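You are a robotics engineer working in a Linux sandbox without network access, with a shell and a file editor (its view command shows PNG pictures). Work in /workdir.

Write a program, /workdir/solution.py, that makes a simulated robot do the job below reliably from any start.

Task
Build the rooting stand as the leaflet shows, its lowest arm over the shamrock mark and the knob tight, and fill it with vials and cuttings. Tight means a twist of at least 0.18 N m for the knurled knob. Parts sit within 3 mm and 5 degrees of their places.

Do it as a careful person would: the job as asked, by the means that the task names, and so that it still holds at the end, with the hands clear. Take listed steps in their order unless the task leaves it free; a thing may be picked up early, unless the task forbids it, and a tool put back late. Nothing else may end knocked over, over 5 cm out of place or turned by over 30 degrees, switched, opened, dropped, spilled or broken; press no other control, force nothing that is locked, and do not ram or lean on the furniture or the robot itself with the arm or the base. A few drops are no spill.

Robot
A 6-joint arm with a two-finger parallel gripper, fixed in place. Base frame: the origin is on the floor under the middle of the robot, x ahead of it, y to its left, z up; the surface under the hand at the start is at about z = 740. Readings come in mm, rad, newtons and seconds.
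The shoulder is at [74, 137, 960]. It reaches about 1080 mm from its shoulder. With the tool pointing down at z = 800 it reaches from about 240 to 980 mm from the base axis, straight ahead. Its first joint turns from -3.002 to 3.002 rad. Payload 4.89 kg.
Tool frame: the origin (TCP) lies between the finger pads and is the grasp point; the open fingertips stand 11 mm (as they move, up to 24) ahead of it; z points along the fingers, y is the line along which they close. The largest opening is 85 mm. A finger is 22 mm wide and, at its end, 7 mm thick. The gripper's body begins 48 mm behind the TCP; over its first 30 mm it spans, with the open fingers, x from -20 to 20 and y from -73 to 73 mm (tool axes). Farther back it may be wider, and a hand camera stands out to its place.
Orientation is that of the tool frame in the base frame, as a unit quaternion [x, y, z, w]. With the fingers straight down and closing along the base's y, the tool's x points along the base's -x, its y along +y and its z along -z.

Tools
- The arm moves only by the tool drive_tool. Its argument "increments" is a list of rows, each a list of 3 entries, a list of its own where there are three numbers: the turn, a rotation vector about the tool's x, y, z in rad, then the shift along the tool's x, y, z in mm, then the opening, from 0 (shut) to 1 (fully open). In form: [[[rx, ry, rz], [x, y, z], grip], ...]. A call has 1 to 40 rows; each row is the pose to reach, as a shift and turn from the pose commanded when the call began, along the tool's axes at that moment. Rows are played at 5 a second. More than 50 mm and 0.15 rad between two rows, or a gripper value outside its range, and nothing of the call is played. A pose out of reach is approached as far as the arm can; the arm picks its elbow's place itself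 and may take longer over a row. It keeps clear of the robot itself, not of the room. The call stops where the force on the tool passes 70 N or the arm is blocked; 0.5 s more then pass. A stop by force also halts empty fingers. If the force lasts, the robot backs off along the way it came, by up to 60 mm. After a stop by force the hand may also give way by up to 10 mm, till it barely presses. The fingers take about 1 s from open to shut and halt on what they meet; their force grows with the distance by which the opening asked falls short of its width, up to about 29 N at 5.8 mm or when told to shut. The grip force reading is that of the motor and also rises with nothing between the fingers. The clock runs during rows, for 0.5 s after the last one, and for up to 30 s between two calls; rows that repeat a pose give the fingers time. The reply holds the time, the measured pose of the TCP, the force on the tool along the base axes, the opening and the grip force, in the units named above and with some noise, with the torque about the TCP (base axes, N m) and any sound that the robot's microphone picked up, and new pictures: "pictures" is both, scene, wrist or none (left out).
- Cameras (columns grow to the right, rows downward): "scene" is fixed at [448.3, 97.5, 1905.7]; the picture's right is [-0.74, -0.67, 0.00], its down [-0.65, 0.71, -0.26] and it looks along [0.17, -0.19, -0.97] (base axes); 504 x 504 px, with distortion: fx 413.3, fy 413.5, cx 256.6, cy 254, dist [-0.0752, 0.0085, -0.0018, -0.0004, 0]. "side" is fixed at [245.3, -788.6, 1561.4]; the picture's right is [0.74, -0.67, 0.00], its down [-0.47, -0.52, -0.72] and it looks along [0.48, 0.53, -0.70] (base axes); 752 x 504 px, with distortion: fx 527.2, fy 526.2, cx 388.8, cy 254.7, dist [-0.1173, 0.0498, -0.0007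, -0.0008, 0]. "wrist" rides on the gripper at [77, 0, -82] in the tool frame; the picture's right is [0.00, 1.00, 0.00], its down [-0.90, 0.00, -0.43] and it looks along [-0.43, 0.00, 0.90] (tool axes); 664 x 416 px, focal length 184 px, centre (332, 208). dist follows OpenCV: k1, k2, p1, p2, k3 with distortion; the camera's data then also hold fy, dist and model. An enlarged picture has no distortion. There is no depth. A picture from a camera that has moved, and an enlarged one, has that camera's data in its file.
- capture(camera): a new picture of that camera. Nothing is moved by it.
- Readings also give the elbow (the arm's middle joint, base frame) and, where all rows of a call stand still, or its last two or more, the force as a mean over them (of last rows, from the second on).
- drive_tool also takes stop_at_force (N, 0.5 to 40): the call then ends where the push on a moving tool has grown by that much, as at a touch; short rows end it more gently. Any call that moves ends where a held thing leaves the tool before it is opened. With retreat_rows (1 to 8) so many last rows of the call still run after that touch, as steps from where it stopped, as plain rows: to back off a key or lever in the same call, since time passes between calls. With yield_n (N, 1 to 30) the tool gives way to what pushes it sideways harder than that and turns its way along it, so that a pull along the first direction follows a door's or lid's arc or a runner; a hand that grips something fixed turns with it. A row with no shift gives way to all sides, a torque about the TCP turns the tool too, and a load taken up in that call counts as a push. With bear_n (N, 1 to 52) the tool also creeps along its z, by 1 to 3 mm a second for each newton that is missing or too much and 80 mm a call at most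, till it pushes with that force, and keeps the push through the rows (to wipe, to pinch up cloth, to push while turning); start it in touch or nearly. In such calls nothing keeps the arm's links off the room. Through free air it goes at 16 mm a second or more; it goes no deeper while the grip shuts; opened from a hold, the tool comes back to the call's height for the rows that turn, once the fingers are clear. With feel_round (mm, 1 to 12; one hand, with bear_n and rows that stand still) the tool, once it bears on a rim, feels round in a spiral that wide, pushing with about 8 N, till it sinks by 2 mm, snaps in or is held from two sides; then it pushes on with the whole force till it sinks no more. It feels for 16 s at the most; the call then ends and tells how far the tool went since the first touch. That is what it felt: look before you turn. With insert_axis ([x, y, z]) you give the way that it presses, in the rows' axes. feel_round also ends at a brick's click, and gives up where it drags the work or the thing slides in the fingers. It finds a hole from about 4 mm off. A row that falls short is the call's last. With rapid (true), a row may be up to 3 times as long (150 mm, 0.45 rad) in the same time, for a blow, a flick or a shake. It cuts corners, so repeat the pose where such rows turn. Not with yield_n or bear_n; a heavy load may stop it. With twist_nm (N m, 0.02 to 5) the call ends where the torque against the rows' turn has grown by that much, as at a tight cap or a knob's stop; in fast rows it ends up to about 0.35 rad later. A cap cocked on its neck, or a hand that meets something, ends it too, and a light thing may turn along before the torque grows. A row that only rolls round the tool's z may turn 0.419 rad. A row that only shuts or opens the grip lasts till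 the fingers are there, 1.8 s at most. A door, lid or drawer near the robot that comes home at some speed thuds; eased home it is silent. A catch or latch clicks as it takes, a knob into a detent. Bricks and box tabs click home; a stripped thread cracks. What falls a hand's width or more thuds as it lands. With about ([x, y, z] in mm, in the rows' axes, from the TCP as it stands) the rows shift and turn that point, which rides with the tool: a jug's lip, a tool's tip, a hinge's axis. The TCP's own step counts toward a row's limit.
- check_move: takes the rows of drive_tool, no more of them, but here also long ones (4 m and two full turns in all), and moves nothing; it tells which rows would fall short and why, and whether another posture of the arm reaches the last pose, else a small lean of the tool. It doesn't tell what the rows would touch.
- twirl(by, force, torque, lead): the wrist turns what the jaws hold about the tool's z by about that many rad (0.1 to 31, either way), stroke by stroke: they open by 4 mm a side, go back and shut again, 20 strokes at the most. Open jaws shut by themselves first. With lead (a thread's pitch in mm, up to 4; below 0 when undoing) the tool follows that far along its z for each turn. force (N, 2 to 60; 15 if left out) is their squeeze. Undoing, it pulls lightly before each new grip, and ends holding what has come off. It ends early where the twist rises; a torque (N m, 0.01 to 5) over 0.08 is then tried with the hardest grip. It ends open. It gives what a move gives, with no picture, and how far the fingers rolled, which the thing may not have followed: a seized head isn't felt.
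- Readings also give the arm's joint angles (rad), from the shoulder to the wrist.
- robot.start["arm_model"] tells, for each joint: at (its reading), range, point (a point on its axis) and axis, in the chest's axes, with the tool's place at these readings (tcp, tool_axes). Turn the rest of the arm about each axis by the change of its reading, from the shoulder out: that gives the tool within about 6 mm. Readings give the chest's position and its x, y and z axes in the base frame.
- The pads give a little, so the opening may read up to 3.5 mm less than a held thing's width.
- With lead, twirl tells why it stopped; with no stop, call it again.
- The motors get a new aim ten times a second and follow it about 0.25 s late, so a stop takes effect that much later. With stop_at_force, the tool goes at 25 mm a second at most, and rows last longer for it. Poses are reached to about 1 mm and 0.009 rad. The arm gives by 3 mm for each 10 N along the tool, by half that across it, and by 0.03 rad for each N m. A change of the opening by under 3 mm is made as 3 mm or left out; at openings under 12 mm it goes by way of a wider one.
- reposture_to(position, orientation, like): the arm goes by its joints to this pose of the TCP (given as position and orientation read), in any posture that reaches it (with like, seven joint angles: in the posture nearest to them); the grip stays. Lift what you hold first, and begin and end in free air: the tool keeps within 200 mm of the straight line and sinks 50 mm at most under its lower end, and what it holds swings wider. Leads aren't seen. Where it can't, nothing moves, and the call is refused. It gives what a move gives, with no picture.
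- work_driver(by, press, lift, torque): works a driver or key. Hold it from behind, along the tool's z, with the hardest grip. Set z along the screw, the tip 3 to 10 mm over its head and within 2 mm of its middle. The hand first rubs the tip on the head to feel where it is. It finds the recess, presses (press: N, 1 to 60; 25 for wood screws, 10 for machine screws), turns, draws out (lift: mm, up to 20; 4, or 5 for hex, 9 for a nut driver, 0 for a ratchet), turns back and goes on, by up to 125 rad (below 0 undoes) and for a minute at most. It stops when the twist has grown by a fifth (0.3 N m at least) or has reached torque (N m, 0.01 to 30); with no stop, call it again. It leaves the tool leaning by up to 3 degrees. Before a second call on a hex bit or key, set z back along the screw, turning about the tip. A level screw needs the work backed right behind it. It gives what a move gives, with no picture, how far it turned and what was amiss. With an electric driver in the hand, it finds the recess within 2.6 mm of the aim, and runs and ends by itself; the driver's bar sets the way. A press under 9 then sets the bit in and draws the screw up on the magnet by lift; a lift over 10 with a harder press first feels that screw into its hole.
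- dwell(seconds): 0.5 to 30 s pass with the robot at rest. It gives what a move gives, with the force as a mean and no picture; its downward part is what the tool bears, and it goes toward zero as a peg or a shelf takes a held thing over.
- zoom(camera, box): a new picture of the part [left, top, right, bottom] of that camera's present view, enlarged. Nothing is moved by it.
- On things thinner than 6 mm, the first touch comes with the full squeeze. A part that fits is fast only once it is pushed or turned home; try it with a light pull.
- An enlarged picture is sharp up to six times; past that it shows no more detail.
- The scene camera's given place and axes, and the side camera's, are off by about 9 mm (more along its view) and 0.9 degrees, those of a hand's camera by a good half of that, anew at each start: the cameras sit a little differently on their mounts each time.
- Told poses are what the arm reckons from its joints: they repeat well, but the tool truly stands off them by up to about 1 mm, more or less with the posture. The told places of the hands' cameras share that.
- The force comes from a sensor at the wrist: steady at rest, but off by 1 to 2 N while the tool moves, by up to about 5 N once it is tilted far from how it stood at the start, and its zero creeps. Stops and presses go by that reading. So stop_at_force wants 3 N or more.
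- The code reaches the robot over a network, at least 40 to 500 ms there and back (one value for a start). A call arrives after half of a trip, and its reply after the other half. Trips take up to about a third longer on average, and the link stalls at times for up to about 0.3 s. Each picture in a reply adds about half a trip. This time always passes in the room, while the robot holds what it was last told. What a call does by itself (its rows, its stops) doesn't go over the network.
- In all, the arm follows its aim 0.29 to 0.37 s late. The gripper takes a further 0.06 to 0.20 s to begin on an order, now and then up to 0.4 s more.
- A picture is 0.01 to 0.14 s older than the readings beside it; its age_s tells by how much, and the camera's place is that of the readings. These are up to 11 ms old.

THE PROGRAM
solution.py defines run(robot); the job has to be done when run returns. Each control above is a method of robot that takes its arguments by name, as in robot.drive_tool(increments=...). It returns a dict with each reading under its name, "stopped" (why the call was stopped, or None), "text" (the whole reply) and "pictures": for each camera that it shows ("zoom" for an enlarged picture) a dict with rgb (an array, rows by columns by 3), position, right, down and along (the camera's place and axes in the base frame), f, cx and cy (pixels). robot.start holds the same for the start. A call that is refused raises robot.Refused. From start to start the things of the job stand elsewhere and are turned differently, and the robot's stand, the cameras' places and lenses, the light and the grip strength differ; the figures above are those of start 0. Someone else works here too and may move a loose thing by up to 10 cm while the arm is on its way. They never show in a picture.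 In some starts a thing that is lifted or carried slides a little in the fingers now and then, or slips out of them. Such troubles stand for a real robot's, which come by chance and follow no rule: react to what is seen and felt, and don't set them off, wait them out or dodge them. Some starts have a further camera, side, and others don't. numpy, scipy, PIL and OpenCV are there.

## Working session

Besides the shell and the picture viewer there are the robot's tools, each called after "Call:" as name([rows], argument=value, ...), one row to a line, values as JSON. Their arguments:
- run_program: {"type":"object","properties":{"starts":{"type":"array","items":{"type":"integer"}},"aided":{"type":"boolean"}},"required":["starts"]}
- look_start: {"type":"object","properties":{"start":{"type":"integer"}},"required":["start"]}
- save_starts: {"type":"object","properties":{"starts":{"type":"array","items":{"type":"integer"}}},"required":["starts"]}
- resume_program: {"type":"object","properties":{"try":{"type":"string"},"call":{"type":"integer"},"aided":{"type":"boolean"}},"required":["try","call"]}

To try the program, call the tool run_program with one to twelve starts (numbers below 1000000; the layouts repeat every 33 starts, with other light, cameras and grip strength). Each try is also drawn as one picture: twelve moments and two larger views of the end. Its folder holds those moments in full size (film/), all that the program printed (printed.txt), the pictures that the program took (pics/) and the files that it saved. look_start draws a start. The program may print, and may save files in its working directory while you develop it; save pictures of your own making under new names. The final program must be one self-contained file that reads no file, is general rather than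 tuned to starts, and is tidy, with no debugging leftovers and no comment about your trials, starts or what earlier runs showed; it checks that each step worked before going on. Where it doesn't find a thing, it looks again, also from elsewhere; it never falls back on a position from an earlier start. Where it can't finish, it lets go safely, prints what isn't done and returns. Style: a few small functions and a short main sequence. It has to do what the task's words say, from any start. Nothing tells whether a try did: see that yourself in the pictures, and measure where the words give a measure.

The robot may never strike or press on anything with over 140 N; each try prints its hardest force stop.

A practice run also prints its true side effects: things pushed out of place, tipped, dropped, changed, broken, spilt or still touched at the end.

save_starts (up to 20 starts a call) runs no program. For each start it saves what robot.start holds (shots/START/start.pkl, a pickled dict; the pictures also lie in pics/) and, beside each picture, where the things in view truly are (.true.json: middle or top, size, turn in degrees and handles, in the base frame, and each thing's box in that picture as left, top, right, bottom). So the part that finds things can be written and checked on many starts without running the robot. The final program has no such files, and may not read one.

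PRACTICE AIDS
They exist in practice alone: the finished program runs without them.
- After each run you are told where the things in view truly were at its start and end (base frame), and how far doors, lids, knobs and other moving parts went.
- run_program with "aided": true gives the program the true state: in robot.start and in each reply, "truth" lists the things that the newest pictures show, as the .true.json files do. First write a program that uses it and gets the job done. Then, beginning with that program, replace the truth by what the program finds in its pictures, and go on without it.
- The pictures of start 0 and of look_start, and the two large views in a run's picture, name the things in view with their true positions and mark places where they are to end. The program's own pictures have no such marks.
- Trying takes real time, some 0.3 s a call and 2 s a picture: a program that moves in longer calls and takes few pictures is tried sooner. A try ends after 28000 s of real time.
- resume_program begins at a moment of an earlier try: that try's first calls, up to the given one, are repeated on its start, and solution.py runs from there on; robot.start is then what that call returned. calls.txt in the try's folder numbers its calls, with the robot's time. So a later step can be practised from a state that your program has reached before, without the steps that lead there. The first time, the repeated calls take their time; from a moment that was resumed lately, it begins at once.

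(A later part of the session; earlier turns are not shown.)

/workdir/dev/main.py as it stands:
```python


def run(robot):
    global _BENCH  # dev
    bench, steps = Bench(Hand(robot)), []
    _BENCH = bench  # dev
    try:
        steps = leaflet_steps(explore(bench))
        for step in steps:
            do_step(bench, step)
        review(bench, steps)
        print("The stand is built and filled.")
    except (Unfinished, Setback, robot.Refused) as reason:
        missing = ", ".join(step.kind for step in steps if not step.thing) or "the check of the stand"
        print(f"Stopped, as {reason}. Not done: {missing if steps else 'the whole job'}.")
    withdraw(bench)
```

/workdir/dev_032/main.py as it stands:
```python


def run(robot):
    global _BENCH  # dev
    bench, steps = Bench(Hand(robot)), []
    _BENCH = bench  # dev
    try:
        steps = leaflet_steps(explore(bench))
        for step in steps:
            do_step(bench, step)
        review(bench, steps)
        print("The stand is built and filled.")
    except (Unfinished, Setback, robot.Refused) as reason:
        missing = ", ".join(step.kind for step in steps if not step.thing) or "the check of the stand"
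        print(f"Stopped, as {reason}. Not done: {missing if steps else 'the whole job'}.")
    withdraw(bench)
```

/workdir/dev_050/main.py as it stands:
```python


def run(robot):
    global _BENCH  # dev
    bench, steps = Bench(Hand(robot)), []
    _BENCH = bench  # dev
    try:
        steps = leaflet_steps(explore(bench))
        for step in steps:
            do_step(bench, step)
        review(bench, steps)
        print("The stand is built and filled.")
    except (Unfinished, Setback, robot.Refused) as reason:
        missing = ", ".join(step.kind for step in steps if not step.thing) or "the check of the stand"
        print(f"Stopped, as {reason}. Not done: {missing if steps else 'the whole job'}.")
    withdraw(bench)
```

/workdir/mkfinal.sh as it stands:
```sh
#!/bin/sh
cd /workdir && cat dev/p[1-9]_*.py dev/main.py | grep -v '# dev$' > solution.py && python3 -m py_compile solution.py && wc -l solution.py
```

```bash
cd /workdir && grep -v "view \|  play" runs/068_start29/trace.txt | awk '/STEP 6 arm 0/,/STEP 7/' | cut -c1-260; echo ------; grep -v "view \|  play" runs/068_start29/trace.txt | awk '/STEP 15 spider 0/,0' | cut -c1-220
```

```text
 373 STEP 6 arm 0
 373 choice arm [164.0, 704.0, 746.0] cost 0.52 grip 0.36 place 0.01 tilt 27 at [-6.0, 0.0, 27.0]
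 377 homing 0.93 True [-0.44, -0.06, -0.01] []
 379 homing 0.92 True [0.09, 0.01, -0.2] []
 387 load 0.92 0.92 [0.9, -0.12, -0.3] [0.01, 0.05, -0.13]
 389 SETBACK it slipped out
 389 STEP 6 arm 1
 400 map [[foot [344.0, 461.0, 838.0] 0.57] [collar [344.0, 461.0, 772.0] 0.00] [sleeve [344.0, 461.0, 798.0] 0.00] [arm [373.0, 485.0, 824.0] 0.00] [spacer [344.0, 461.0, 838.0] 0.00] [arm [320.0, 490.0, 852.0] 0.00] [spacer [344.0, 461.0, 866.0] 0.00] [vial 
 400 STEP 6 arm 2
 400 choice arm [230.0, 662.0, 746.0] cost 1.10 grip 0.93 place 0.03 tilt 36 at [23.0, 0.0, 27.0]
 403 homing 0.91 True [0.16, 0.01, -0.02] []
 405 homing 0.93 True [-0.01, -0.2, -0.18] []
 411 load 0.96 0.96 [0.3, -0.53, 0.3] [-0.09, 0.09, -0.02]
 437 SETBACK the stand is not to be seen
 437 STEP 6 arm 3
 466 SETBACK the stand is not to be seen
 466 STEP 6 arm 4
 494 SETBACK the stand is not to be seen
 494 STEP 6 arm 5
 494 put down arm [30.48, 677.21, 740.22] 0.13
 519 map [[washer [117.0, 631.0, 745.0] 0.84] [arm [10.0, 714.0, 746.0] 0.74]]
 519 STEP 6 arm 6
 519 choice arm [10.0, 714.0, 746.0] cost 1.41 grip 0.18 place 0.89 tilt 54 at [-11.0, 0.0, 24.0]
 524 homing 0.92 True [-0.21, -0.17, -0.01] []
 525 homing 0.91 True [-0.02, -0.67, 0.05] []
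 534 load 0.90 0.90 [-0.13, 0.08, 0.27] [0.05, 0.09, -0.06]
 546 stand 0.50 [-0.11, 0.67, -0.04] -0.02
 546 load 0.92 0.92 [0.38, -0.17, -0.16] [-0.06, -0.22, -0.01]
 559 slid [0.09, 0.3, -0.08] [0.3, -1.3, 1.5]
 564 seated arm 1 0.91 [-0.73, -0.31, 0.86] [-0.03, 4.83, 0.2]
 564 STEP 7 spacer 0
------
1544 STEP 15 spider 0
1544 choice spider [379.0, 219.0, 755.0] cost 1.52 grip 0.88 place 0.17 tilt 81 at [-14.0, 0.0, 17.0]
1546 homing 0.91 True [-0.09, -0.36, -0.02] []
1547 homing 0.89 True [0.03, -0.16, 0.18] []
1552 pinch 27.50 [28.00 0.00] 25.20 0.30
1558 load 0.94 0.94 [0.28, 0.03, 0.53] [0.01, 0.76, 0.01]
1568 stand 0.56 [-1.0, -0.34, 0.06] -0.51
1568 host 0.00 [0.0, -0.0, 0.0] [0.0, 0.0, 0.0]
1568 load 0.81 0.81 [-0.07, -0.0, 0.02] [0.01, 0.3, 0.02]
1578 slid [-0.02, -0.31, 1.68] [0.0, 0.6, 1.2]
1583 seated spider 1 0.89 [0.47, 0.03, 0.15] [-0.06, -0.07, -0.12]
1583 STEP 16 purple 0
1583 choice purple [554.0, 164.0, 755.0] cost 1.60 grip 1.07 place 0.35 tilt -63 at [13.0, 0.0, 23.0]
1583   route 8 0.00 23.07 [23.47, 64.91]
1585 homing 0.92 True [-0.35, -0.27, -0.57] []
1587 homing 0.85 True [0.03, -1.07, 0.44] []
1592 pinch 27.50 [28.00 0.10] 25.20 0.40
1599 load 0.91 0.91 [0.08, 0.22, -0.17] [-0.1, 0.35, 0.19]
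1610 stand 0.71 [2.15, -0.49, 0.41] 0.75
1610 host 0.58 [-0.28, -0.21, 0.13] [-0.03, 0.07, 0.01]
1610 load 0.92 0.92 [-0.24, 0.02, 0.59] [0.0, 0.16, -0.01]
1616 slid [-0.26, -0.01, 2.25] [0.6, -0.9, 0.7]
1620 seated purple 1 0.83 [-0.24, -0.06, 0.48] [-0.43, -0.21, -0.01]
1620 STEP 17 spider 0
1627 choice spider [672.0, 434.0, 756.0] cost 13.40 grip 1.19 place inf tilt 99 at [-16.0, 0.0, -5.0]
1632 homing 0.90 True [0.19, 0.22, -0.09] []
1633 homing 0.89 True [0.35, 0.2, 0.17] []
1637 pinch 27.50 [27.30 0.10] 25.20 1.30
1644 load 0.90 0.90 [-0.6, -0.27, 1.1] [-0.05, -0.01, 0.31]
1651 put down spider [146.64, 598.45, 753.12] 0.11
1675 map [[foot [344.0, 461.0, 838.0] 0.71] [collar [344.0, 461.0, 772.0] 0.00] [sleeve [344.0, 461.0, 798.0] 0.00] [spacer [344.0, 461.0, 838.0] 0.00] [arm [321.0, 489.0, 852.0] 0.93] [spacer [345.0, 461.0, 866.0] 0.00]
1675 STEP 17 spider 1
1675 choice spider [160.0, 587.0, 756.0] cost 1.55 grip 1.07 place 0.23 tilt -63 at [13.0, 0.0, 23.0]
1680 homing 0.93 True [0.08, 0.38, -0.51] []
1682 homing 0.87 True [0.3, -0.26, 0.37] []
1688 pinch 27.50 [27.60 0.00] 24.80 0.70
1696 load 0.94 0.94 [-0.21, 0.3, 0.49] [-0.16, -0.74, 0.3]
1709 stand 0.71 [-0.64, 0.94, 0.01] -0.23
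1709 host 0.75 [0.3, 0.43, 0.01] [-0.04, -0.14, -0.01]
1710 load 0.79 0.79 [0.09, -0.05, -0.11] [0.02, 0.05, -0.03]
1720 slid [0.58, -0.36, 1.39] [0.7, 0.9, 0.2]
1725 seated spider 1 0.87 [-0.26, 0.11, 0.65] [0.05, 0.04, -0.03]
1725 STEP 18 purple 0
1725 choice purple [702.0, 346.0, 779.0] cost 1.87 grip 0.95 place 0.75 tilt 99 at [-16.0, 0.0, 9.0]
1729 homing 0.78 True [0.32, 1.85, -1.91] []
1730 homing 0.80 True [0.16, -0.82, 0.4] []
1735 pinch 27.50 [28.00 0.00] 25.20 0.70
1742 load 0.77 0.77 [0.17, 0.01, 0.87] [0.01, 0.81, -0.05]
1756 stand 0.55 [-0.26, 0.13, 0.01] -0.18
1756 host 0.53 [0.54, -0.82, -0.17] [-0.0, -0.01, 0.01]
1756 load 0.83 0.83 [-1.48, -0.17, 1.35] [-0.03, 0.23, 0.22]
1768 slid [-0.12, 0.24, 1.68] [-0.4, 0.1, 0.1]
1774 seated purple 1 0.75 [-0.13, 0.23, -0.14] [0.12, 0.32, 0.02]
1787 stand 0.65 [-0.12, -0.6, -0.07] 0.35
1787 seated spider 6 0.83 [-0.19, -0.48, 0.06] [-0.42, 0.12, -0.02]
1787 seated purple 6 0.79 [0.12, -0.29, 0.01] [-0.27, -0.12, -0.05]
1787 seated spider 6 0.50 [-0.57, -0.38, 0.01] [-0.3, 0.4, 0.08]
1787 seated purple 6 0.83 [-0.04, 0.69, 0.52] [0.33, 0.05, -0.11]
```

```bash
cd /workdir && grep -v "view \|  play" runs/068_start57/trace.txt | awk '/STEP 17 spider 0/,/STEP 18/' | cut -c1-400;  grep "pull\|^stand" runs/068_start57/trace.txt | cut -c1-200; grep "pull" runs/068_start{37,52,29}/trace.txt
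```

```text
1753 STEP 17 spider 0
1809 map [[foot [623.0, 248.0, 838.0] 0.51] [collar [623.0, 248.0, 772.0] 0.00] [sleeve [623.0, 248.0, 798.0] 0.00] [arm [587.0, 239.0, 824.0] 0.93] [spacer [623.0, 248.0, 838.0] 0.00] [arm [632.0, 211.0, 852.0] 0.90] [spacer [623.0, 248.0, 866.0] 0.00] [arm [660.0, 256.0, 880.0] 0.94] [spacer [623.0, 248.0, 894.0] 0.00] [arm [615.0, 284.0, 908.0] 0.69] [washer [623.0, 248.0, 919.0] 0.00] [knob [6
1809 SETBACK none is to be seen or reached
1809 STEP 17 spider 1
1809 choice spider [482.0, -140.0, 793.0] cost 1.32 grip 1.12 place 0.13 tilt 72 at [-14.0, 0.0, 20.0]
1820 homing 0.89 True [-1.77, -1.91, -0.42] []
1821 homing 0.86 True [-0.25, -1.96, -0.78] []
1827 pinch 27.50 [27.20 0.00] 24.50 0.80
1834 load 0.27 0.59 [-5.37, 0.56, -5.73] [-0.24, -3.06, -1.0]
1840 stand 0.74 [-0.5, -0.23, 0.0] 0.14
1840 host 0.00 [-0.0, 0.0, 0.0] [0.0, 0.0, -0.0]
1840 load 0.26 0.26 [0.05, 0.01, 0.12] [-0.01, 0.2, -0.02]
1849 slid [-0.07, 0.21, 2.18] [0.2, -0.1, 0.7]
1853 seated spider 1 0.61 [0.36, -0.72, -0.85] [-0.56, -0.03, 0.02]
1853 STEP 18 purple 0
 564 pull arm [870.82, 565.43, 776.66] [0.7, -0.07, -0.71] [-90.56, -62.44, 0.0]
runs/068_start37/trace.txt: 480 pull arm [333.85, 957.92, 777.32] [0.59, 0.39, -0.71] [-30.95, -105.55, 0.0]
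runs/068_start52/trace.txt: 501 pull arm [1012.67, -304.43, 777.92] [0.37, -0.6, -0.71] [-104.59, 34.08, 0.0]
```

View /workdir/runs/068_start29/film.png

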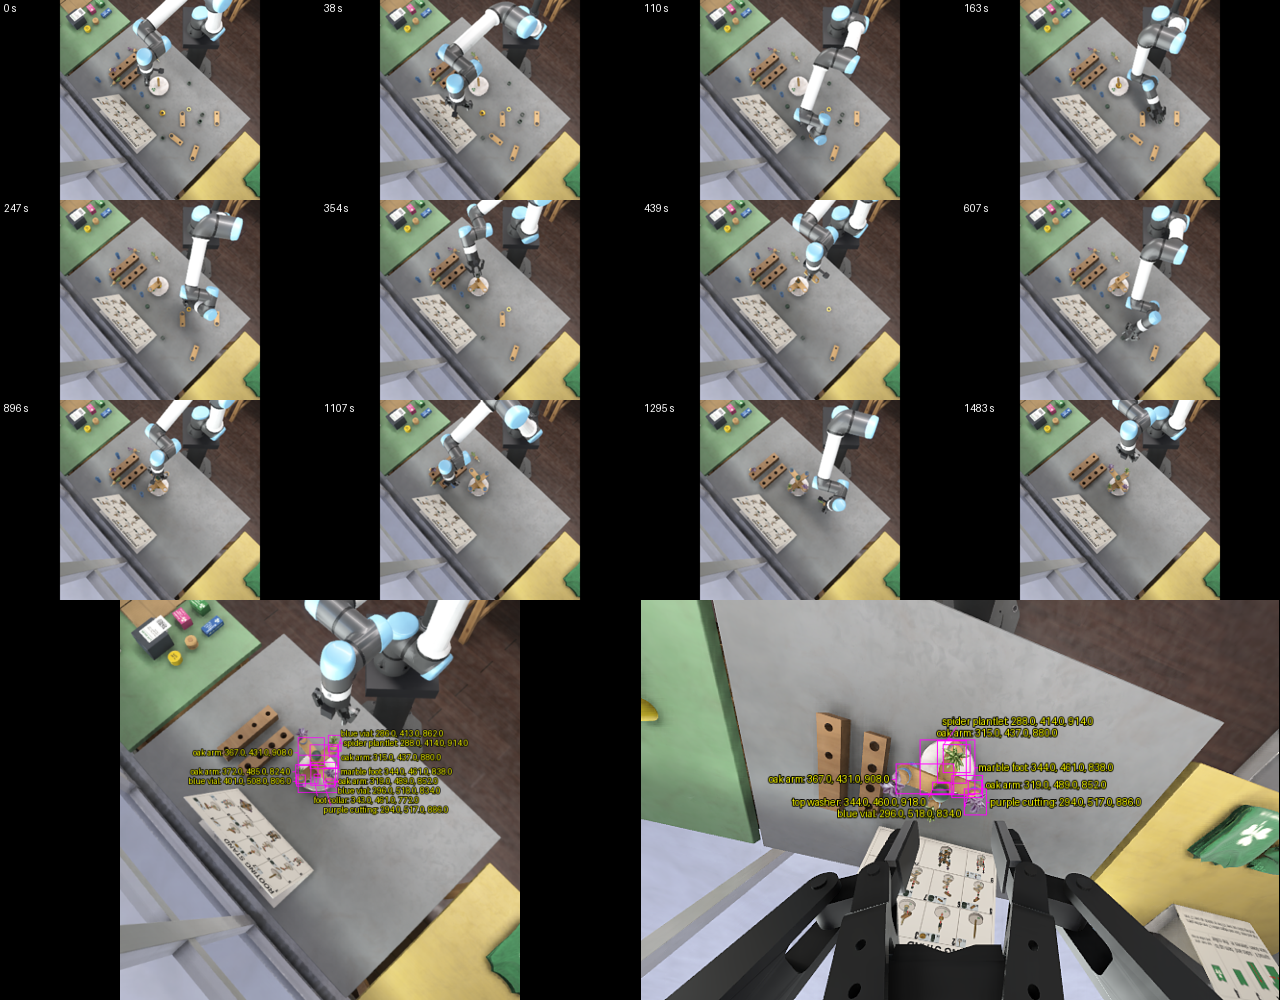

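```bash
cd /workdir && awk '$1>=411 && $1<=440' runs/068_start29/trace.txt | cut -c1-200; cat dev/p6_bench.py; cat dev/show.py
```

```text
 411   play 9 12 [231.90 676.50 811.80] miss [0.25, 0.07, 0.18] [-0.0, -0.0, 0.0] F [-2.3, -0.6, 1.3] T [0.23 -0.31 0.13] w 36.00 26.30 t 425.10  
 411 view 64
 411 load 0.96 0.96 [0.3, -0.53, 0.3] [-0.09, 0.09, -0.02]
 414   play 13 [402.30 449.30 1061.60] miss [-1.58, -1.02, 1.13] [0.01, 0.03, -0.16] F [-2.7, -0.2, 1.5] T [0.09 -0.46 0.07] w 36.00 25.80 t 428.90  
 415 view 65
 416   play 6 [307.50 489.10 999.20] miss [0.21, 0.2, -0.5] [0.01, 0.03, -0.16] F [-2.5, -0.6, 2.0] T [0.19 -0.48 0.03] w 36.00 25.80 t 431.10  
 417 view 66
 420   play 17 [402.00 344.70 1111.00] miss [-0.35, -1.3, -0.21] [-0.39, 0.12, 0.09] F [1.6, 1.9, -3.5] T [0.06 0.31 0.27] w 36.00 26.10 t 435.60  
 421 view 67
 423   play 11 [255.70 512.10 1122.00] miss [0.49, 0.14, 0.53] [0.06, 0.22, -0.08] F [1.0, -0.4, 0.1] T [0.06 0.12 -0.03] w 36.00 25.70 t 438.80  
 424 view 68
 426   play 9 [222.10 428.10 1112.90] miss [0.13, -0.8, -0.33] [0.23, 0.06, -0.12] F [1.0, 0.8, -0.1] T [-0.09 0.16 0.00] w 36.00 26.30 t 441.50  
 426 view 69
 428   play 9 [293.90 373.00 1122.60] miss [-0.61, -0.5, -0.07] [0.06, -0.1, -0.06] F [0.4, 1.2, 0.2] T [-0.17 0.04 -0.01] w 36.00 26.00 t 444.40  
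 429 view 70
 432   play 15 [431.90 409.60 1122.70] miss [-0.06, 0.33, -0.17] [-0.05, 0.25, 0.39] F [-0.4, 1.0, -0.3] T [-0.14 -0.07 0.00] w 36.00 26.20 t 448.30  
 432 view 71
 435   play 11 [214.10 466.20 1112.20] miss [0.2, 1.19, -1.36] [0.26, 0.03, -0.18] F [2.7, 1.7, -1.9] T [-0.08 0.10 -0.20] w 36.00 26.20 t 451.60  
 436 view 72
 437 SETBACK the stand is not to be seen
 437 STEP 6 arm 3


# ---------------------------------------------------------------- keeping track of the table

LEAFLET_TOP = 260
SURE = 0.6      # the support above which a thing is surely there


class Bench:
    """What is known of the table: the stand (foot first), the loose things and the leaflet."""

    def __init__(self, hand):
        self.hand, self.level, self.stand, self.loose, self.boards, self.failed = hand, 740.0, [], [], None, []
        scene = hand.robot.start["pictures"]["scene"]
        aim = scene["position"] + np.multiply(scene["along"], (self.level - scene["position"][2]) / scene["along"][2])
        self.facing = np.clip(bearing(aim - hand.arm.shoulder), -62, 62)
        self.centre, self.sways = self.polar(self.facing, 600, 0)[:3, 3], itertools.cycle((0, 9, -9, 20, -20))

    @property
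    def things(self):
        return [*self.stand, *self.loose, *(self.boards or ())]

    @property
    def screens(self):
        return self.things + self.hand.held

    @property
    def firm(self):
        """The stand's parts that keep their shape and place; arms droop until the knob clamps them."""
        clamped = any(part.kind == "knob" for part in self.stand)
        return [part for part in self.stand if part.kind not in CUTTINGS and (clamped or part.kind != "arm")]

    def room(self, without=None):
        floor = self.level + (LEAFLET_TOP if self.boards is None else 0)
        return Room(self.hand.arm, [thing for thing in self.things if thing is not without], floor)

    def neighbours(self, things):
        """The other parts and cuttings that lie close to some things, the nearest first."""
        around = Room(self.hand.arm, things, self.level).tree
        gaps = {other: around.query(other.cloud)[0].min() for other in self.loose if other.kind not in RACKS}
        return [other for other in sorted(gaps, key=gaps.get) if gaps[other] < 50 and other not in things]

    @contextlib.contextmanager
    def risking(self, tool):
        """Remembers a tool pose if the attempt with it ends in a setback."""
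        self.failed.append(tool)
        yield
        self.failed.pop()

    def distrust(self, tools):
        """A cost for tool poses near those that have failed."""
        total = np.zeros(len(tools))
        for pose in self.failed:
            near = norm(tools[:, :3, 3] - pose[:3, 3], axis=1) < 25
            total += 2.0 * near * ramp((tools[:, :3, :3] * pose[:3, :3]).sum((1, 2)), 2.8, 0.3)
        return total

    def polar(self, azimuth, radius, height):
        return shift(*self.hand.arm.shoulder[:2], self.level + height) @ turn("z", azimuth) @ shift(radius)

    def first_free(self, poses, gap=5):
        """The first of some poses at which the hand stands free, or None."""
        gaps = self.room().gaps(np.array(poses), self.hand.span, self.hand.load)[0]
        return poses[np.argmax(gaps > gap)] if gaps.max() > gap else None

    def vantage(self, options, points, gap, screens=()):
        """Of some poses, each with a cost, the free one that best shows the points, or None."""
        options = sorted(options, key=lambda option: option[1] - 200 * self.hand.sees(option[0], points, screens))
        return self.first_free([pose for pose, _ in options], gap)

    def travel(self, pose):
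        """Goes to a pose; a long way leads over whatever may have been put on the table meanwhile."""
        hand = self.hand
        hang = max([55] + [hand.pose[2, 3] - thing.cloud[:, 2].min() for thing in hand.held])
        tallest = SHAPES["foot" if len(self.stand) == 1 else "vial"].high[2]
        far = norm(pose[:2, 3] - hand.pose[:2, 3]) > 110
        hand.glide(self.room().route(hand.pose, pose, hand.span, hand.load, self.level + (tallest + hang + 20) * far))

    def visit(self, poses, *aim):
        """Views from those of the poses that can be reached."""
        views = []
        for pose in poses:
            if self.first_free([pose]) is not None:
                with contextlib.suppress(Blocked):
                    self.travel(pose)
                    views.append(self.hand.shoot(*aim))
        if not views:
            raise Setback("there is no place to look from")
        return views

    def survey_views(self):
        """Views of the whole table, from other places each time."""
        facing = self.facing + next(self.sways)
        rings = ((480, 180, 0, (-51, -17, 17, 51)), (720, 180, -5, (46, 23, 0, -23, -46)),
                 (800, 20, 10, (-40, -20, 0, 20, 40)))
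        return self.visit([self.polar(facing + azimuth, radius, 370) @ pointing(heading, tilt)
                           for radius, heading, tilt, azimuths in rings for azimuth in azimuths])

    def round_views(self, centre, distance, radius, count=6):
        """Views of a centre, with the camera aimed at it from several sides."""
        azimuth, poses = bearing(centre - self.hand.arm.shoulder), []
        sides = {60: (45, 60), 90: (0, 25), 135: (-5, -20), 180: (0, -20), 270: (0, 25), 300: (45, 60)}
        for heading, tilts in sides.items():
            lenses = pointing(azimuth + heading, np.array(tilts)) @ self.hand.camera.mount
            lenses[:, :3, 3] = centre - distance * lenses[:, :3, 2]
            poses.append(self.first_free(lenses @ inv(self.hand.camera.mount)))
        poses = [pose for pose in poses if pose is not None]
        spread = np.unique(np.arange(count) * len(poses) // count) if poses else ()
        return self.visit([poses[k] for k in spread], centre, radius)

    def learn_grey(self, views, centre):
        points = centre + np.insert(np.stack(grid(*[np.arange(-250, 250, 8.0)] * 2), -1), 2, 0, axis=1)[None]
        tints = [tint(view.sample(points))[view.shows(points)] for view in views]
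        self.hand.camera.grey = np.median(np.vstack(tints), 0)

    def get_bearings(self):
        """Finds the foot and the camera's true place, then maps everything."""
        hand = self.hand
        hand.set_fingers(OPEN)
        views = self.survey_views()
        self.learn_grey(views, self.centre)
        foot = find_foot(Patch(views, self.centre, 600, self.level))
        if foot is None:
            raise Setback("the foot is not to be seen")
        close = self.round_views(foot.middle, 335, 125)
        self.learn_grey(close, foot.pose[:3, 3])
        foot = find_foot(Patch(close, foot.middle, 220, self.level)) or foot
        for some in (close, close + views):
            calibrate(hand.camera, foot, some)
        fit(foot, close, (3, 3, 1, 0.01, 0.01, 3), reaches=(2, 1))
        trace("calibrated", foot.support, foot.pose[:3, 3], unscrew(inv(Camera().mount) @ hand.camera.mount), "facing", self.facing)  # dev
        if foot.support < 0.65:
            raise Setback("the foot's pictures do not agree")
        self.level, self.stand = foot.pose[2, 3], [foot]
        self.boards = [board for board in [find_leaflet(views + close, self.level)] if board]
        self.map(views + close, self.centre, 720)
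        self.spots = self.inner_spots()

    def inner_spots(self):
        """Places well inside the area over which the things are spread, and so far from the table's edges."""
        corners = np.vstack([self.stand[0].cloud, *(thing.middle for thing in self.things if thing.support > SURE)])
        sides = ConvexHull(corners[:, :2]).equations
        spots = self.centre + np.stack(grid(*[np.arange(-720, 720, 30.0)] * 2, [0]), -1)
        depth = -(spots[:, :2] @ sides[:, :2].T + sides[:, 2]).max(1)
        return np.insert(spots[depth > 0.25 * depth.max(), :2], 2, self.level, axis=1)

    def missing(self, kind):
        """How many things of a kind are not surely accounted for."""
        sure = [*self.stand, *self.hand.held, *(thing for thing in self.loose if thing.support > SURE)]
        return COUNTS[kind] - sum(thing.kind == kind for thing in sure)

    def map(self, views, centre, radius):
        """Replaces what is known of the loose things within a square."""
        self.loose = [thing for thing in self.loose if abs(thing.middle - centre)[:2].max() > radius - 50
                      or thing.kind in RACKS and radius < 500 and self.is_there([thing], views)]
        patch = Patch(views, centre, radius, self.level, self.boards)
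        for kinds, guess in ((RACKS, guess_resting), (PARTS, guess_resting), (CUTTINGS, guess_cuttings)):
            self.loose += confirm([thing for kind in kinds for thing in guess(kind, patch)], patch, self.things, 0.45)
        for heights, kind in itertools.product((range(8, 70, 12), range(70, 220, 14)), COUNTS):
            if self.missing(kind) > 0:
                guesses = (guess_cuttings if kind in CUTTINGS else guess_fallen)(kind, patch, heights, self.things)
                self.loose += confirm(guesses, patch, self.things, SURE)[:self.missing(kind)]
        self.loose = [thing for thing in self.loose
                      if thing.kind in RACKS or thing.support > SURE or self.missing(thing.kind) > 0]
        trace("map", [(thing.kind, thing.middle.round(), round(thing.support, 2)) for thing in self.things if abs(thing.middle - centre)[:2].max() < radius])  # dev

    def is_there(self, parts, views):
        """False if the views show that a thing, made of these parts, has gone from its place."""
        sure = np.hstack([measure(part, view, set(self.screens) - {part}, 2.5)[3] for part in parts for view in views])
        return len(sure) < 30 or sure.mean() > 0.35

    def stand_is_there(self, views):
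        return self.is_there([part for part in self.stand if part.kind in ("foot", "arm")], views)

    def rescan(self, centre):
        """Looks anew at what lies around a place."""
        centre = np.r_[centre[:2], self.level]
        views = self.round_views(centre, 380, 230, 4)
        if not self.stand_is_there(views):
            self.find_stand()
        self.map(views, centre, 210)

    def survey(self):
        """Looks anew at the whole table."""
        views = self.survey_views()
        if not self.stand_is_there(views):
            self.find_stand()
        self.map(views, self.centre, 720)

    def find_stand(self):
        """Finds the stand after it has been moved."""
        views = self.round_views(self.stand[0].middle, 400, 210)
        foot = find_foot(Patch(views, self.stand[0].middle, 260, self.level, self.hand.held), self.stand)
        if foot is None or foot.support < 0.5:
            raise Setback("the stand is not to be seen")
        move = foot.pose @ inv(self.stand[0].pose)
        trace("stand moved", foot.support, foot.pose[:3, 3], unscrew(inv(self.stand[0].pose) @ foot.pose))  # dev
        for part in self.stand:
            part.pose = move @ part.pose

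    def check_stand(self, unmoved):
        """Unless the stand is in place, finds it and calls for a new plan."""
        if not unmoved:
            self.find_stand()
            raise Setback("the stand has been moved")

    def refit_stand(self, views):
        """Corrects small errors in the stand's pose; tells whether it then matches the views."""
        (foot, *firm), before = self.firm, self.stand[0].pose
        fit(foot, views, (3, 3, 0.3, 0.01, 0.01, 0.7), self.screens, (6, 3, 2, 1), firm)
        for part in set(self.stand[1:]) - set(firm):
            part.pose = foot.pose @ inv(before) @ part.pose
        trace("stand", foot.support, unscrew(inv(before) @ foot.pose)[:3], np.degrees(unscrew(inv(before) @ foot.pose)[5]))  # dev
        return foot.support > 0.18
exec(open('dev/rp.py').read())
def show(run,s,n,R=None,reach=1.5):
    R=R or records(run,s); r=R[n]; cam=Camera(); cam.mount,cam.grey=r['mount'],r['grey']; v=mkview(r,cam)
    T=things(r['state'])+([Thing(r['load'][0],r['tool']@r['load'][1])] if r['load'] else [])
    im=overlay(v,[t for t in T if t.kind!='leaflet'],reach,1,T); cv2.putText(im,f'{s}:{n}',(5,20),0,.7,(255,255,0),2); return im
if sys.argv[0].endswith("show.py"):
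    ims=[]; C={}
    for a in sys.argv[2:]:
        s,ns=a.split(':'); R=records(int(sys.argv[1]),int(s)); ims+=[show(0,s,int(n),R) for n in ns.split(',')]
    sheet(ims,'pics/a.png',3 if len(ims)!=4 else 2)
```

```bash
cd /workdir && python3 dev/show.py 68 29:65,66,67,68,69,70; cat dev/p4_find.py; cat dev/rp.py; cat dev/t68.py
```

```text
# ---------------------------------------------------------------- finding things

# The ways in which each kind can rest on a table, as tilts of its axis.
RESTS = {"foot": (0,), "tall rack": (0,), "low rack": (0,), "arm": (0,), "collar": (0, 180), "washer": (0,),
         "sleeve": (0, 90), "spacer": (0, 90), "knob": (0, 90, 180), "vial": (0, 87)}
ON_TABLE, FREE = (15, 15, 0.3, 0.3, 0.3, 15), (8, 8, 8, 15, 15, 15)
CELL = 3.0


def vote(views, points, colour, screens=()):
    """The share of the views that show a colour at the points."""
    total, count = np.zeros((2, *points.shape[:-1]), np.float32)
    for view in views:
        shown = unhidden(view, points, screens)
        if shown.any():
            total[shown] += view.likeness(view.sample(points)[shown], colour)
            count += shown
    return total / np.maximum(count, min(2, len(views)))


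def shows_leaves(views, thing):
    """Whether the thing is an upright cutting whose leaves the views show."""
    leaves, colour = apply(thing.pose, np.outer((25, 30, 35, 40), UP))[None], thing.shape.solids[-1].colour
    return thing.kind in CUTTINGS and thing.pose[2, 2] > 0.5 and vote(views, leaves, colour).mean() > 0.8


class Patch:
    """A square of the table's plane as some views show it."""

    def __init__(self, views, centre, radius, level, screens=()):
        steps = np.arange(-radius, radius, CELL)
        self.views, self.level, self.screens = views, level, screens
        self.points = np.stack(np.broadcast_arrays(centre[0] + steps, centre[1] + steps[:, None], level), -1)
        self.grey = vote(views, self.points, "table", screens)
        self.table = ndimage.uniform_filter(self.grey, int(150 / CELL)) > 0.2

    def votes(self, colour, height, known=()):
        return vote(self.views, self.points + height * UP, colour, [*self.screens, *known])

    def peaks(self, answers, least):
        """Places on the table where a stack of answers peaks, each with the layer that peaks there."""
        best = answers.max(0) * self.table
        tops = np.argwhere((best == ndimage.maximum_filter(best, int(33 / CELL))) & (best > least))
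        return [(self.points[i, j], answers[:, i, j].argmax()) for i, j in tops[np.argsort(-best[tuple(tops.T)])[:10]]]

    def blobs(self, colour, heights, known=()):
        """Places above the table where the views agree on a spot of some colour that is none of the known things."""
        votes = np.array([self.votes(colour, height, known) ** 2 for height in heights])
        answers = ndimage.gaussian_filter(votes, (0, 2, 2)) - ndimage.gaussian_filter(votes, (0, 8, 8))
        return [place + heights[k] * UP for place, k in self.peaks(answers, 0.12)]


def stencil(points):
    """A filter that answers to a patch with this outline."""
    half = int(abs(points[:, :2]).max() / CELL) + 4
    patch = np.zeros((2 * half + 1,) * 2, np.uint8)
    cv2.fillConvexPoly(patch, cv2.convexHull(np.round(points[:, :2] / CELL + half).astype(np.int32)), 1)
    border = cv2.dilate(patch, np.ones((5, 5), np.uint8)) - patch
    return patch / patch.sum() - border / border.sum()


def resting(kind, tilt):
    """The pose of a thing that rests at a tilt with its middle over the origin; leaves give way."""
    shape = SHAPES[kind]
    pose = turn("x", tilt) @ shift(*-shape.middle)
    return shift(z=-min(apply(pose, solid.corners)[:, 2].min() for solid in shape.solids if solid.crisp)) @ pose


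def guess_resting(kind, patch):
    """Rough poses for things of a kind that rest on the table."""
    shape = SHAPES[kind]
    for tilt in RESTS[kind]:
        rest = resting(kind, tilt)
        body = apply(rest, shape.solids[0].corners if tilt % 180 == 0 else shape.cloud)
        votes = patch.votes(shape.colour, 0.8 * body[:, 2].max())
        yaws = range(0, 180, 10) if shape.high[0] > 80 or tilt % 180 else [0]
        answers = np.array([cv2.filter2D(votes, -1, stencil(apply(turn("z", yaw), body))) for yaw in yaws])
        for place, k in patch.peaks(answers, 0.3):
            spins = (0, 180) if kind == "arm" or (tilt % 180 and kind in ("vial", "knob")) else (0,)
            for spin, slide in itertools.product(spins, (0, -25, 25) if kind in RACKS else (0,)):
                yield Thing(kind, shift(*place) @ turn("z", yaws[k] + spin) @ shift(slide) @ rest)


def guess_fallen(kind, patch, heights, known):
    """Rough poses for things that may lie anyhow after a fall: those that best fill each spot of their colour."""
    shape = SHAPES[kind]
    body = CHANCE.choice(shape.cloud[shape.solids[0].depth(shape.cloud) < 1], 48) - shape.middle
    probes = body + np.multiply.outer((-2, 5), np.sign(body) * (abs(body) > 0.7 * abs(body).max(0)))
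    for place in patch.blobs(shape.colour, heights, known)[:6]:
        poses = shift(*place)[None]
        for size in np.geomspace(1, 0.06, 9):
            moves = CHANCE.normal(size=(600, 6)) * np.repeat((0.3 * size * shape.radius, 2 * size ** 1.5), 3)
            poses = np.vstack([poses, poses[np.arange(600) % len(poses)] @ screw(moves)])
            within, around = (vote(patch.views, apply(poses, points), shape.colour, known) for points in probes)
            poses = poses[np.argsort((0.5 * around ** 2 - within ** 2).mean(1))[:15]]
        for flip, roll in itertools.product((0, 180), (0, -20, 20)):
            yield Thing(kind, poses[0] @ turn("y", flip) @ turn("x", roll) @ shift(*-shape.middle), odd=True)


def guess_cuttings(kind, patch, heights=range(12, 110, 16), known=()):
    """Rough poses for cuttings in any position: leaves first, then the cork and stem that go with them."""
    colour, views = SHAPES[kind].solids[-1].colour, patch.views
    yaw, tilt = np.array([(yaw, tilt) for tilt in range(0, 121, 8)
                          for yaw in np.linspace(0, 360, 1 + int(45 * np.sin(np.radians(tilt))), endpoint=False)]).T
    turns = turn("z", yaw) @ turn("y", tilt)
    cork = np.vstack([circle(9, -3)[:-1:6], circle(9, 3)[3::6], np.outer([-12, 0], UP)])
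    stem, leaves = np.outer(np.arange(-36, -19, 4), UP), np.outer(np.arange(18, 50, 4), UP)
    for place in patch.blobs(colour, heights, known):
        poses = np.vstack([shift(*place) @ turns @ shift(z=-way) for way in (24, 32, 40, 48)])
        poses = poses[poses[:, 2, 3] > patch.level + 8]
        for _ in range(2):
            corks = vote(views, apply(poses, cork), "oak", patch.screens).mean(1)
            scores = (corks ** 2 + 0.4 * vote(views, apply(poses, stem), "stem", patch.screens).mean(1)
                      + 0.4 * vote(views, apply(poses, leaves), colour, patch.screens).mean(1))
            best = poses[scores.argmax()]
            near = turns[turns[:, :3, 2] @ best[:3, 2] > 0.9]
            poses = np.vstack([shift(*best[:3, 3] + step) @ near for step in itertools.product((-4, 0, 4), repeat=3)])
        yield Thing(kind, best @ shift(z=-7))


def landmarks(views):
    """Places of the features that two views have in common."""
    sift, marks, found = cv2.SIFT_create(1500, contrastThreshold=0.02), [], [np.zeros((0, 3))]
    for view in views:
        keys, codes = sift.detectAndCompute(cv2.cvtColor(view.rgb, cv2.COLOR_RGB2GRAY), None)
        if len(keys) > 2:
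            rays = np.insert((cv2.KeyPoint_convert(keys) - view.centre) / view.focal, 2, 1, axis=1)
            marks.append((view.pose[:3, 3], rays @ view.pose[:3, :3].T / norm(rays, axis=1, keepdims=True), codes))
    for (eye, rays, codes), (other_eye, other_rays, other_codes) in itertools.combinations(marks, 2):
        pairs = [(a.queryIdx, a.trainIdx) for a, b in cv2.BFMatcher().knnMatch(codes, other_codes, 2)
                 if a.distance < 0.8 * b.distance]
        first, second = np.array(pairs, int).reshape(-1, 2).T
        across, between = np.cross(rays[first], other_rays[second]), other_eye - eye
        sine = norm(across, axis=1) + 1e-9
        way = (np.cross(between, other_rays[second]) * across).sum(1) / sine ** 2
        meet = (sine > 0.15) & (abs(across @ between) < 2 * sine) & (way > 100)
        found.append((eye + rays[first] * way[:, None])[meet])
    return np.vstack(found)


def find_leaflet(views, level):
    """The leaning board that carries most of the features above the table, or None."""
    points, best = landmarks(views) - level * UP, np.zeros((0, 3))
    points = points[(points[:, 2] > 30) & (points[:, 2] < 260)]
    for yaw in range(360):
        lean = turn("z", yaw) @ turn("y", -30)
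        local = points @ lean[:3, :3]
        for axis, extent in ((0, 8), (1, 390)) if len(local) else ():
            local = local[np.argsort(local[:, axis])]
            ends = np.searchsorted(local[:, axis], local[:, axis] + extent)
            first = (ends - np.arange(len(ends))).argmax()
            local = local[first:ends[first]]
        if len(local) > len(best):
            best, facing = local, yaw
    if len(best) < 20:
        return None
    place = shift(np.median(best[:, 0]) / np.cos(np.radians(30)), np.percentile(best[:, 1], (1, 99)).mean(), level)
    return fit(Thing("leaflet", turn("z", facing) @ place), views, (2, 30, 0.3, 0.3, 0.3, 1), reaches=(30, 20, 10))


def find_foot(patch, stand=()):
    """The foot's best match on a patch; stand is the foot as last seen, with the parts on it."""
    marks = [("green", [solid.corners.mean(0) for solid in SHAPES["foot"].solids[-3:]])]
    marks += [("oak", apply(inv(stand[0].pose) @ part.pose, np.outer((30, 40, 50), (1, 0, 0)) + 12 * UP))
              for part in stand if part.kind == "arm"]
    feet = []
    for foot in (*guess_resting("foot", patch), *(Thing("foot", last.pose) for last in stand[:1])):
        poses = foot.pose @ turn("z", np.arange(0, 360, 3))
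        scores = sum(vote(patch.views, apply(poses, np.array(points)), colour).mean(1) for colour, points in marks)
        foot.pose = poses[scores.argmax()]
        riders = [Thing(part.kind, foot.pose @ inv(stand[0].pose) @ part.pose) for part in stand[1:]]
        feet.append(fit(foot, patch.views, ON_TABLE, patch.screens, (12, 8, 4, 2, 1), riders))
    return max(feet, key=lambda foot: foot.support, default=None)


def settle(thing, views, others, level, reaches):
    """Fits a loose thing. A cutting leans, and its plug lies on the table unless it is clearly propped up."""
    slack = FREE if thing.odd else ON_TABLE
    height = apply(thing.pose, thing.shape.solids[0].corners)[:, 2].min() - level
    if thing.kind in CUTTINGS and height < 5:
        thing.pose, slack = shift(z=0.5 - height) @ thing.pose, (8, 8, 0.5, 8, 8, 15)
    return fit(thing, views, slack, others, reaches)


def clash(thing, other):
    """Whether two things would take up the same room."""
    if norm(thing.middle - other.middle) > thing.shape.radius + other.shape.radius:
        return False
    for first, second in ((thing, other), (other, thing)):
        corners = first.shape.solids[0].corners
        if (second.depth(apply(first.pose, (corners + corners.mean(0)) / 2)) > 0.5).mean() > 0.15:
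            return True
    return False


def confirm(guesses, patch, known, least):
    """The guesses that the views bear out and that are not known yet, the best matches first."""
    guesses = [fit(thing, patch.views, FREE if thing.odd else ON_TABLE, known, (10, 5, 2, 1))
               for thing in guesses if not any(clash(thing, other) for other in known)]
    found = []
    for thing in sorted(guesses, key=lambda guess: 0.12 * (guess.pose[2, 2] < -0.9) - guess.support):
        if thing.support > least and not any(clash(thing, other) for other in (*known, *found)):
            found.append(settle(thing, patch.views, known, patch.level, (2, 1)))
    return found
import glob, os
def trace(*a): pass
def keep(*a): pass
for f in sorted(glob.glob('dev/p[1-9]_*.py'))+['dev/dbg.py']: exec(compile(open(f).read(),f,'exec'))
def records(run,s):
    R=[]
    for name in sorted(glob.glob(f'runs/{run:03d}_start{s}/views*.pkl')):
      with open(name,'rb') as f:
        while True:
            try: R.append(pickle.load(f))
            except EOFError: break
    return R
def mkview(r,cam):
    p=dict(r['pic']); p['rgb']=cv2.imdecode(p['rgb'],1); return View(p,cam,r['tool'],r['width'])
def start_of(s): return pickle.load(open(f'shots/{s if s<20 else 0}/start.pkl','rb'))
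def load(run,s):
    R=records(run,s); cam=Camera(); cam.mount,cam.grey=R[-1]['mount'],R[-1]['grey']
    return R,cam,[mkview(r,cam) for r in R]
def things(st,keys=('stand','loose','boards')): return [Thing(k,p) for key in keys for k,p in st[key]]
def truth(s):
    T={}
    for f in glob.glob(f'shots/{s%33}/pics/*.true.json'):
        for t in json.load(open(f))['things']: T[(t['name'],round(t['centre'][0]/10),round(t['centre'][1]/10))]=t
    return list(T.values())
import types,json,pickle
exec(open('dev/rp.py').read())
np.set_printoptions(precision=1,suppress=True,linewidth=200)
def bench_of(run,s,n):
    R=records(run,s); r=R[n]; st=start_of(s%33)
    robot=types.SimpleNamespace(start=st); hand=Hand(robot); bench=Bench(hand)
    S=r['state']; bench.level=S['level']; bench.stand=things(S,('stand',)); bench.loose=things(S,('loose',)); bench.boards=things(S,('boards',))
    for t in bench.things: t.support=1
    hand.pose=r['tool']; hand.width=r['width']; hand.load=r['load'] and Thing(*r['load']); hand.camera.mount=r['mount']
    bench.spots=np.stack(grid(np.arange(100,750,30.),np.arange(200,750,30.),[740.]),-1)
    return bench
```

View /workdir/pics/a.png

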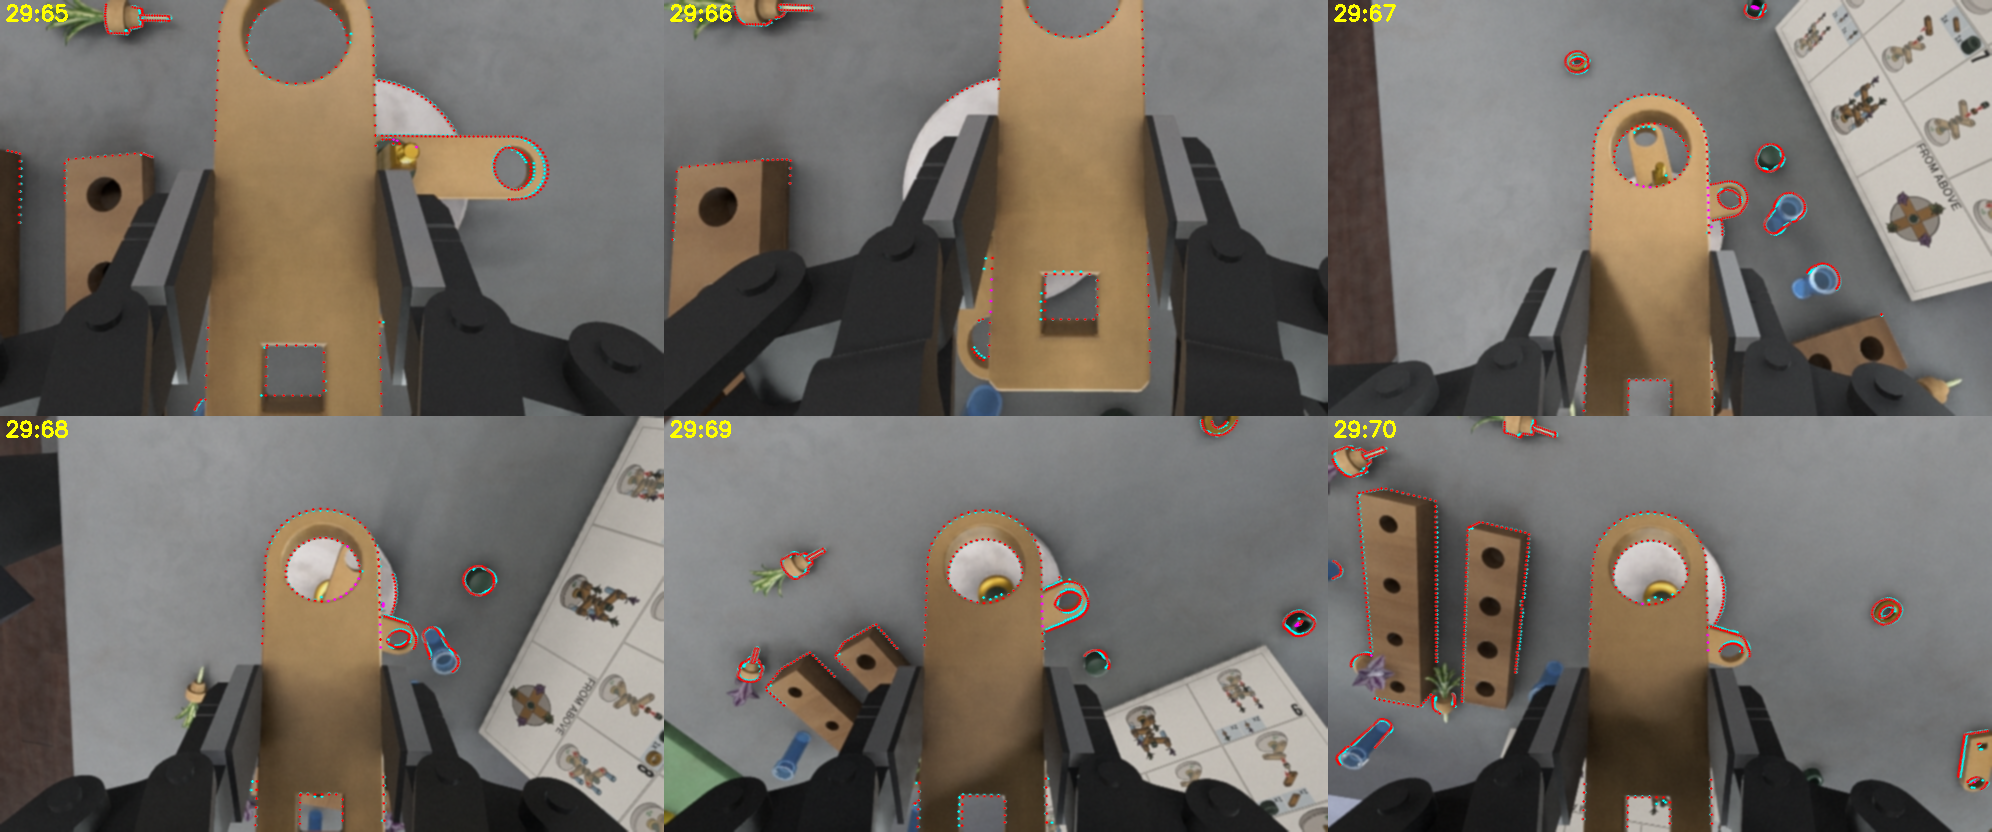

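```bash
cd /workdir && ./mkfinal.sh && python3 dev/lint.py; wc -l solution.py; grep -n "dev\b\|trace\|pickle\|open(\|truth\|_BENCH" solution.py; python3 -c "import ast;ast.parse(open('solution.py').read())"; cp solution.py final_b.py; head -40 solution.py; grep -n "#" solution.py | cut -c1-170
```

```text
1750 solution.py
long contours 30
long play 29
1750 solution.py
"""Builds the rooting stand as its leaflet shows and fills it with vials and cuttings.

The hand camera maps the table by fitting the things' known shapes to pictures from several places. For each step a
grip is chosen that suits both the thing and its seat; thing and seat are measured again before the thing is slid home
by feel, and a last look checks that it sits. After a setback the program looks again and makes a new plan.
Lengths are in mm, and poses are 4 x 4 matrices in the base frame.
"""
import contextlib
import itertools

import cv2
import numpy as np
from scipy import ndimage
from scipy.spatial import ConvexHull, cKDTree
from scipy.spatial.transform import Rotation

UP = np.array([0.0, 0.0, 1.0])
CHANCE = np.random.default_rng(0)


# ---------------------------------------------------------------- geometry

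def turn(axis, degrees):
    """Rotation about the x, y or z axis as a pose; degrees may be an array."""
    angle = np.radians(degrees)
    i, j = {"x": (1, 2), "y": (2, 0), "z": (0, 1)}[axis]
    pose = np.zeros(np.shape(angle) + (4, 4)) + np.eye(4)
    pose[..., i, i] = pose[..., j, j] = np.cos(angle)
    pose[..., j, i], pose[..., i, j] = np.sin(angle), -np.sin(angle)
    return pose


def shift(x=0.0, y=0.0, z=0.0):
    offset = np.stack(np.broadcast_arrays(x, y, z), -1)
    pose = np.zeros(offset.shape[:-1] + (4, 4)) + np.eye(4)
    pose[..., :3, 3] = offset
    return pose


def screw(vector):
21:# ---------------------------------------------------------------- geometry
71:# ---------------------------------------------------------------- the arm
129:# ---------------------------------------------------------------- the things
260:# ---------------------------------------------------------------- seeing
262:# Hue, its tolerance and the least saturation, all measured against the table's grey.
266:# The least lightness of what has no colour.
495:# ---------------------------------------------------------------- finding things
497:# The ways in which each kind can rest on a table, as tilts of its axis.
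701:# ---------------------------------------------------------------- moving
704:SPARE = 14.0    # how much wider than a thing the fingers open
984:# ---------------------------------------------------------------- keeping track of the table
987:SURE = 0.6      # the support above which a thing is surely there
1194:# ---------------------------------------------------------------- choosing grips
1196:BACK = 45.0     # how far from a thing the hand stands before and after gripping it
1197:DETOUR = 12.0   # the cost of putting a thing down for another grip
1379:# ---------------------------------------------------------------- handling things
1381:TIGHT = 0.18    # N m
1383:# The forces (N) with which delicate things are pushed towards their seats, one try after the other.
1385:# The tilts at which things are let go on the table, the best first; from a slant an arm settles flat.
1688:# ---------------------------------------------------------------- the job
1690:# From the foot up: each part, the height of its seat over the table, and its turn from the shamrock.
```

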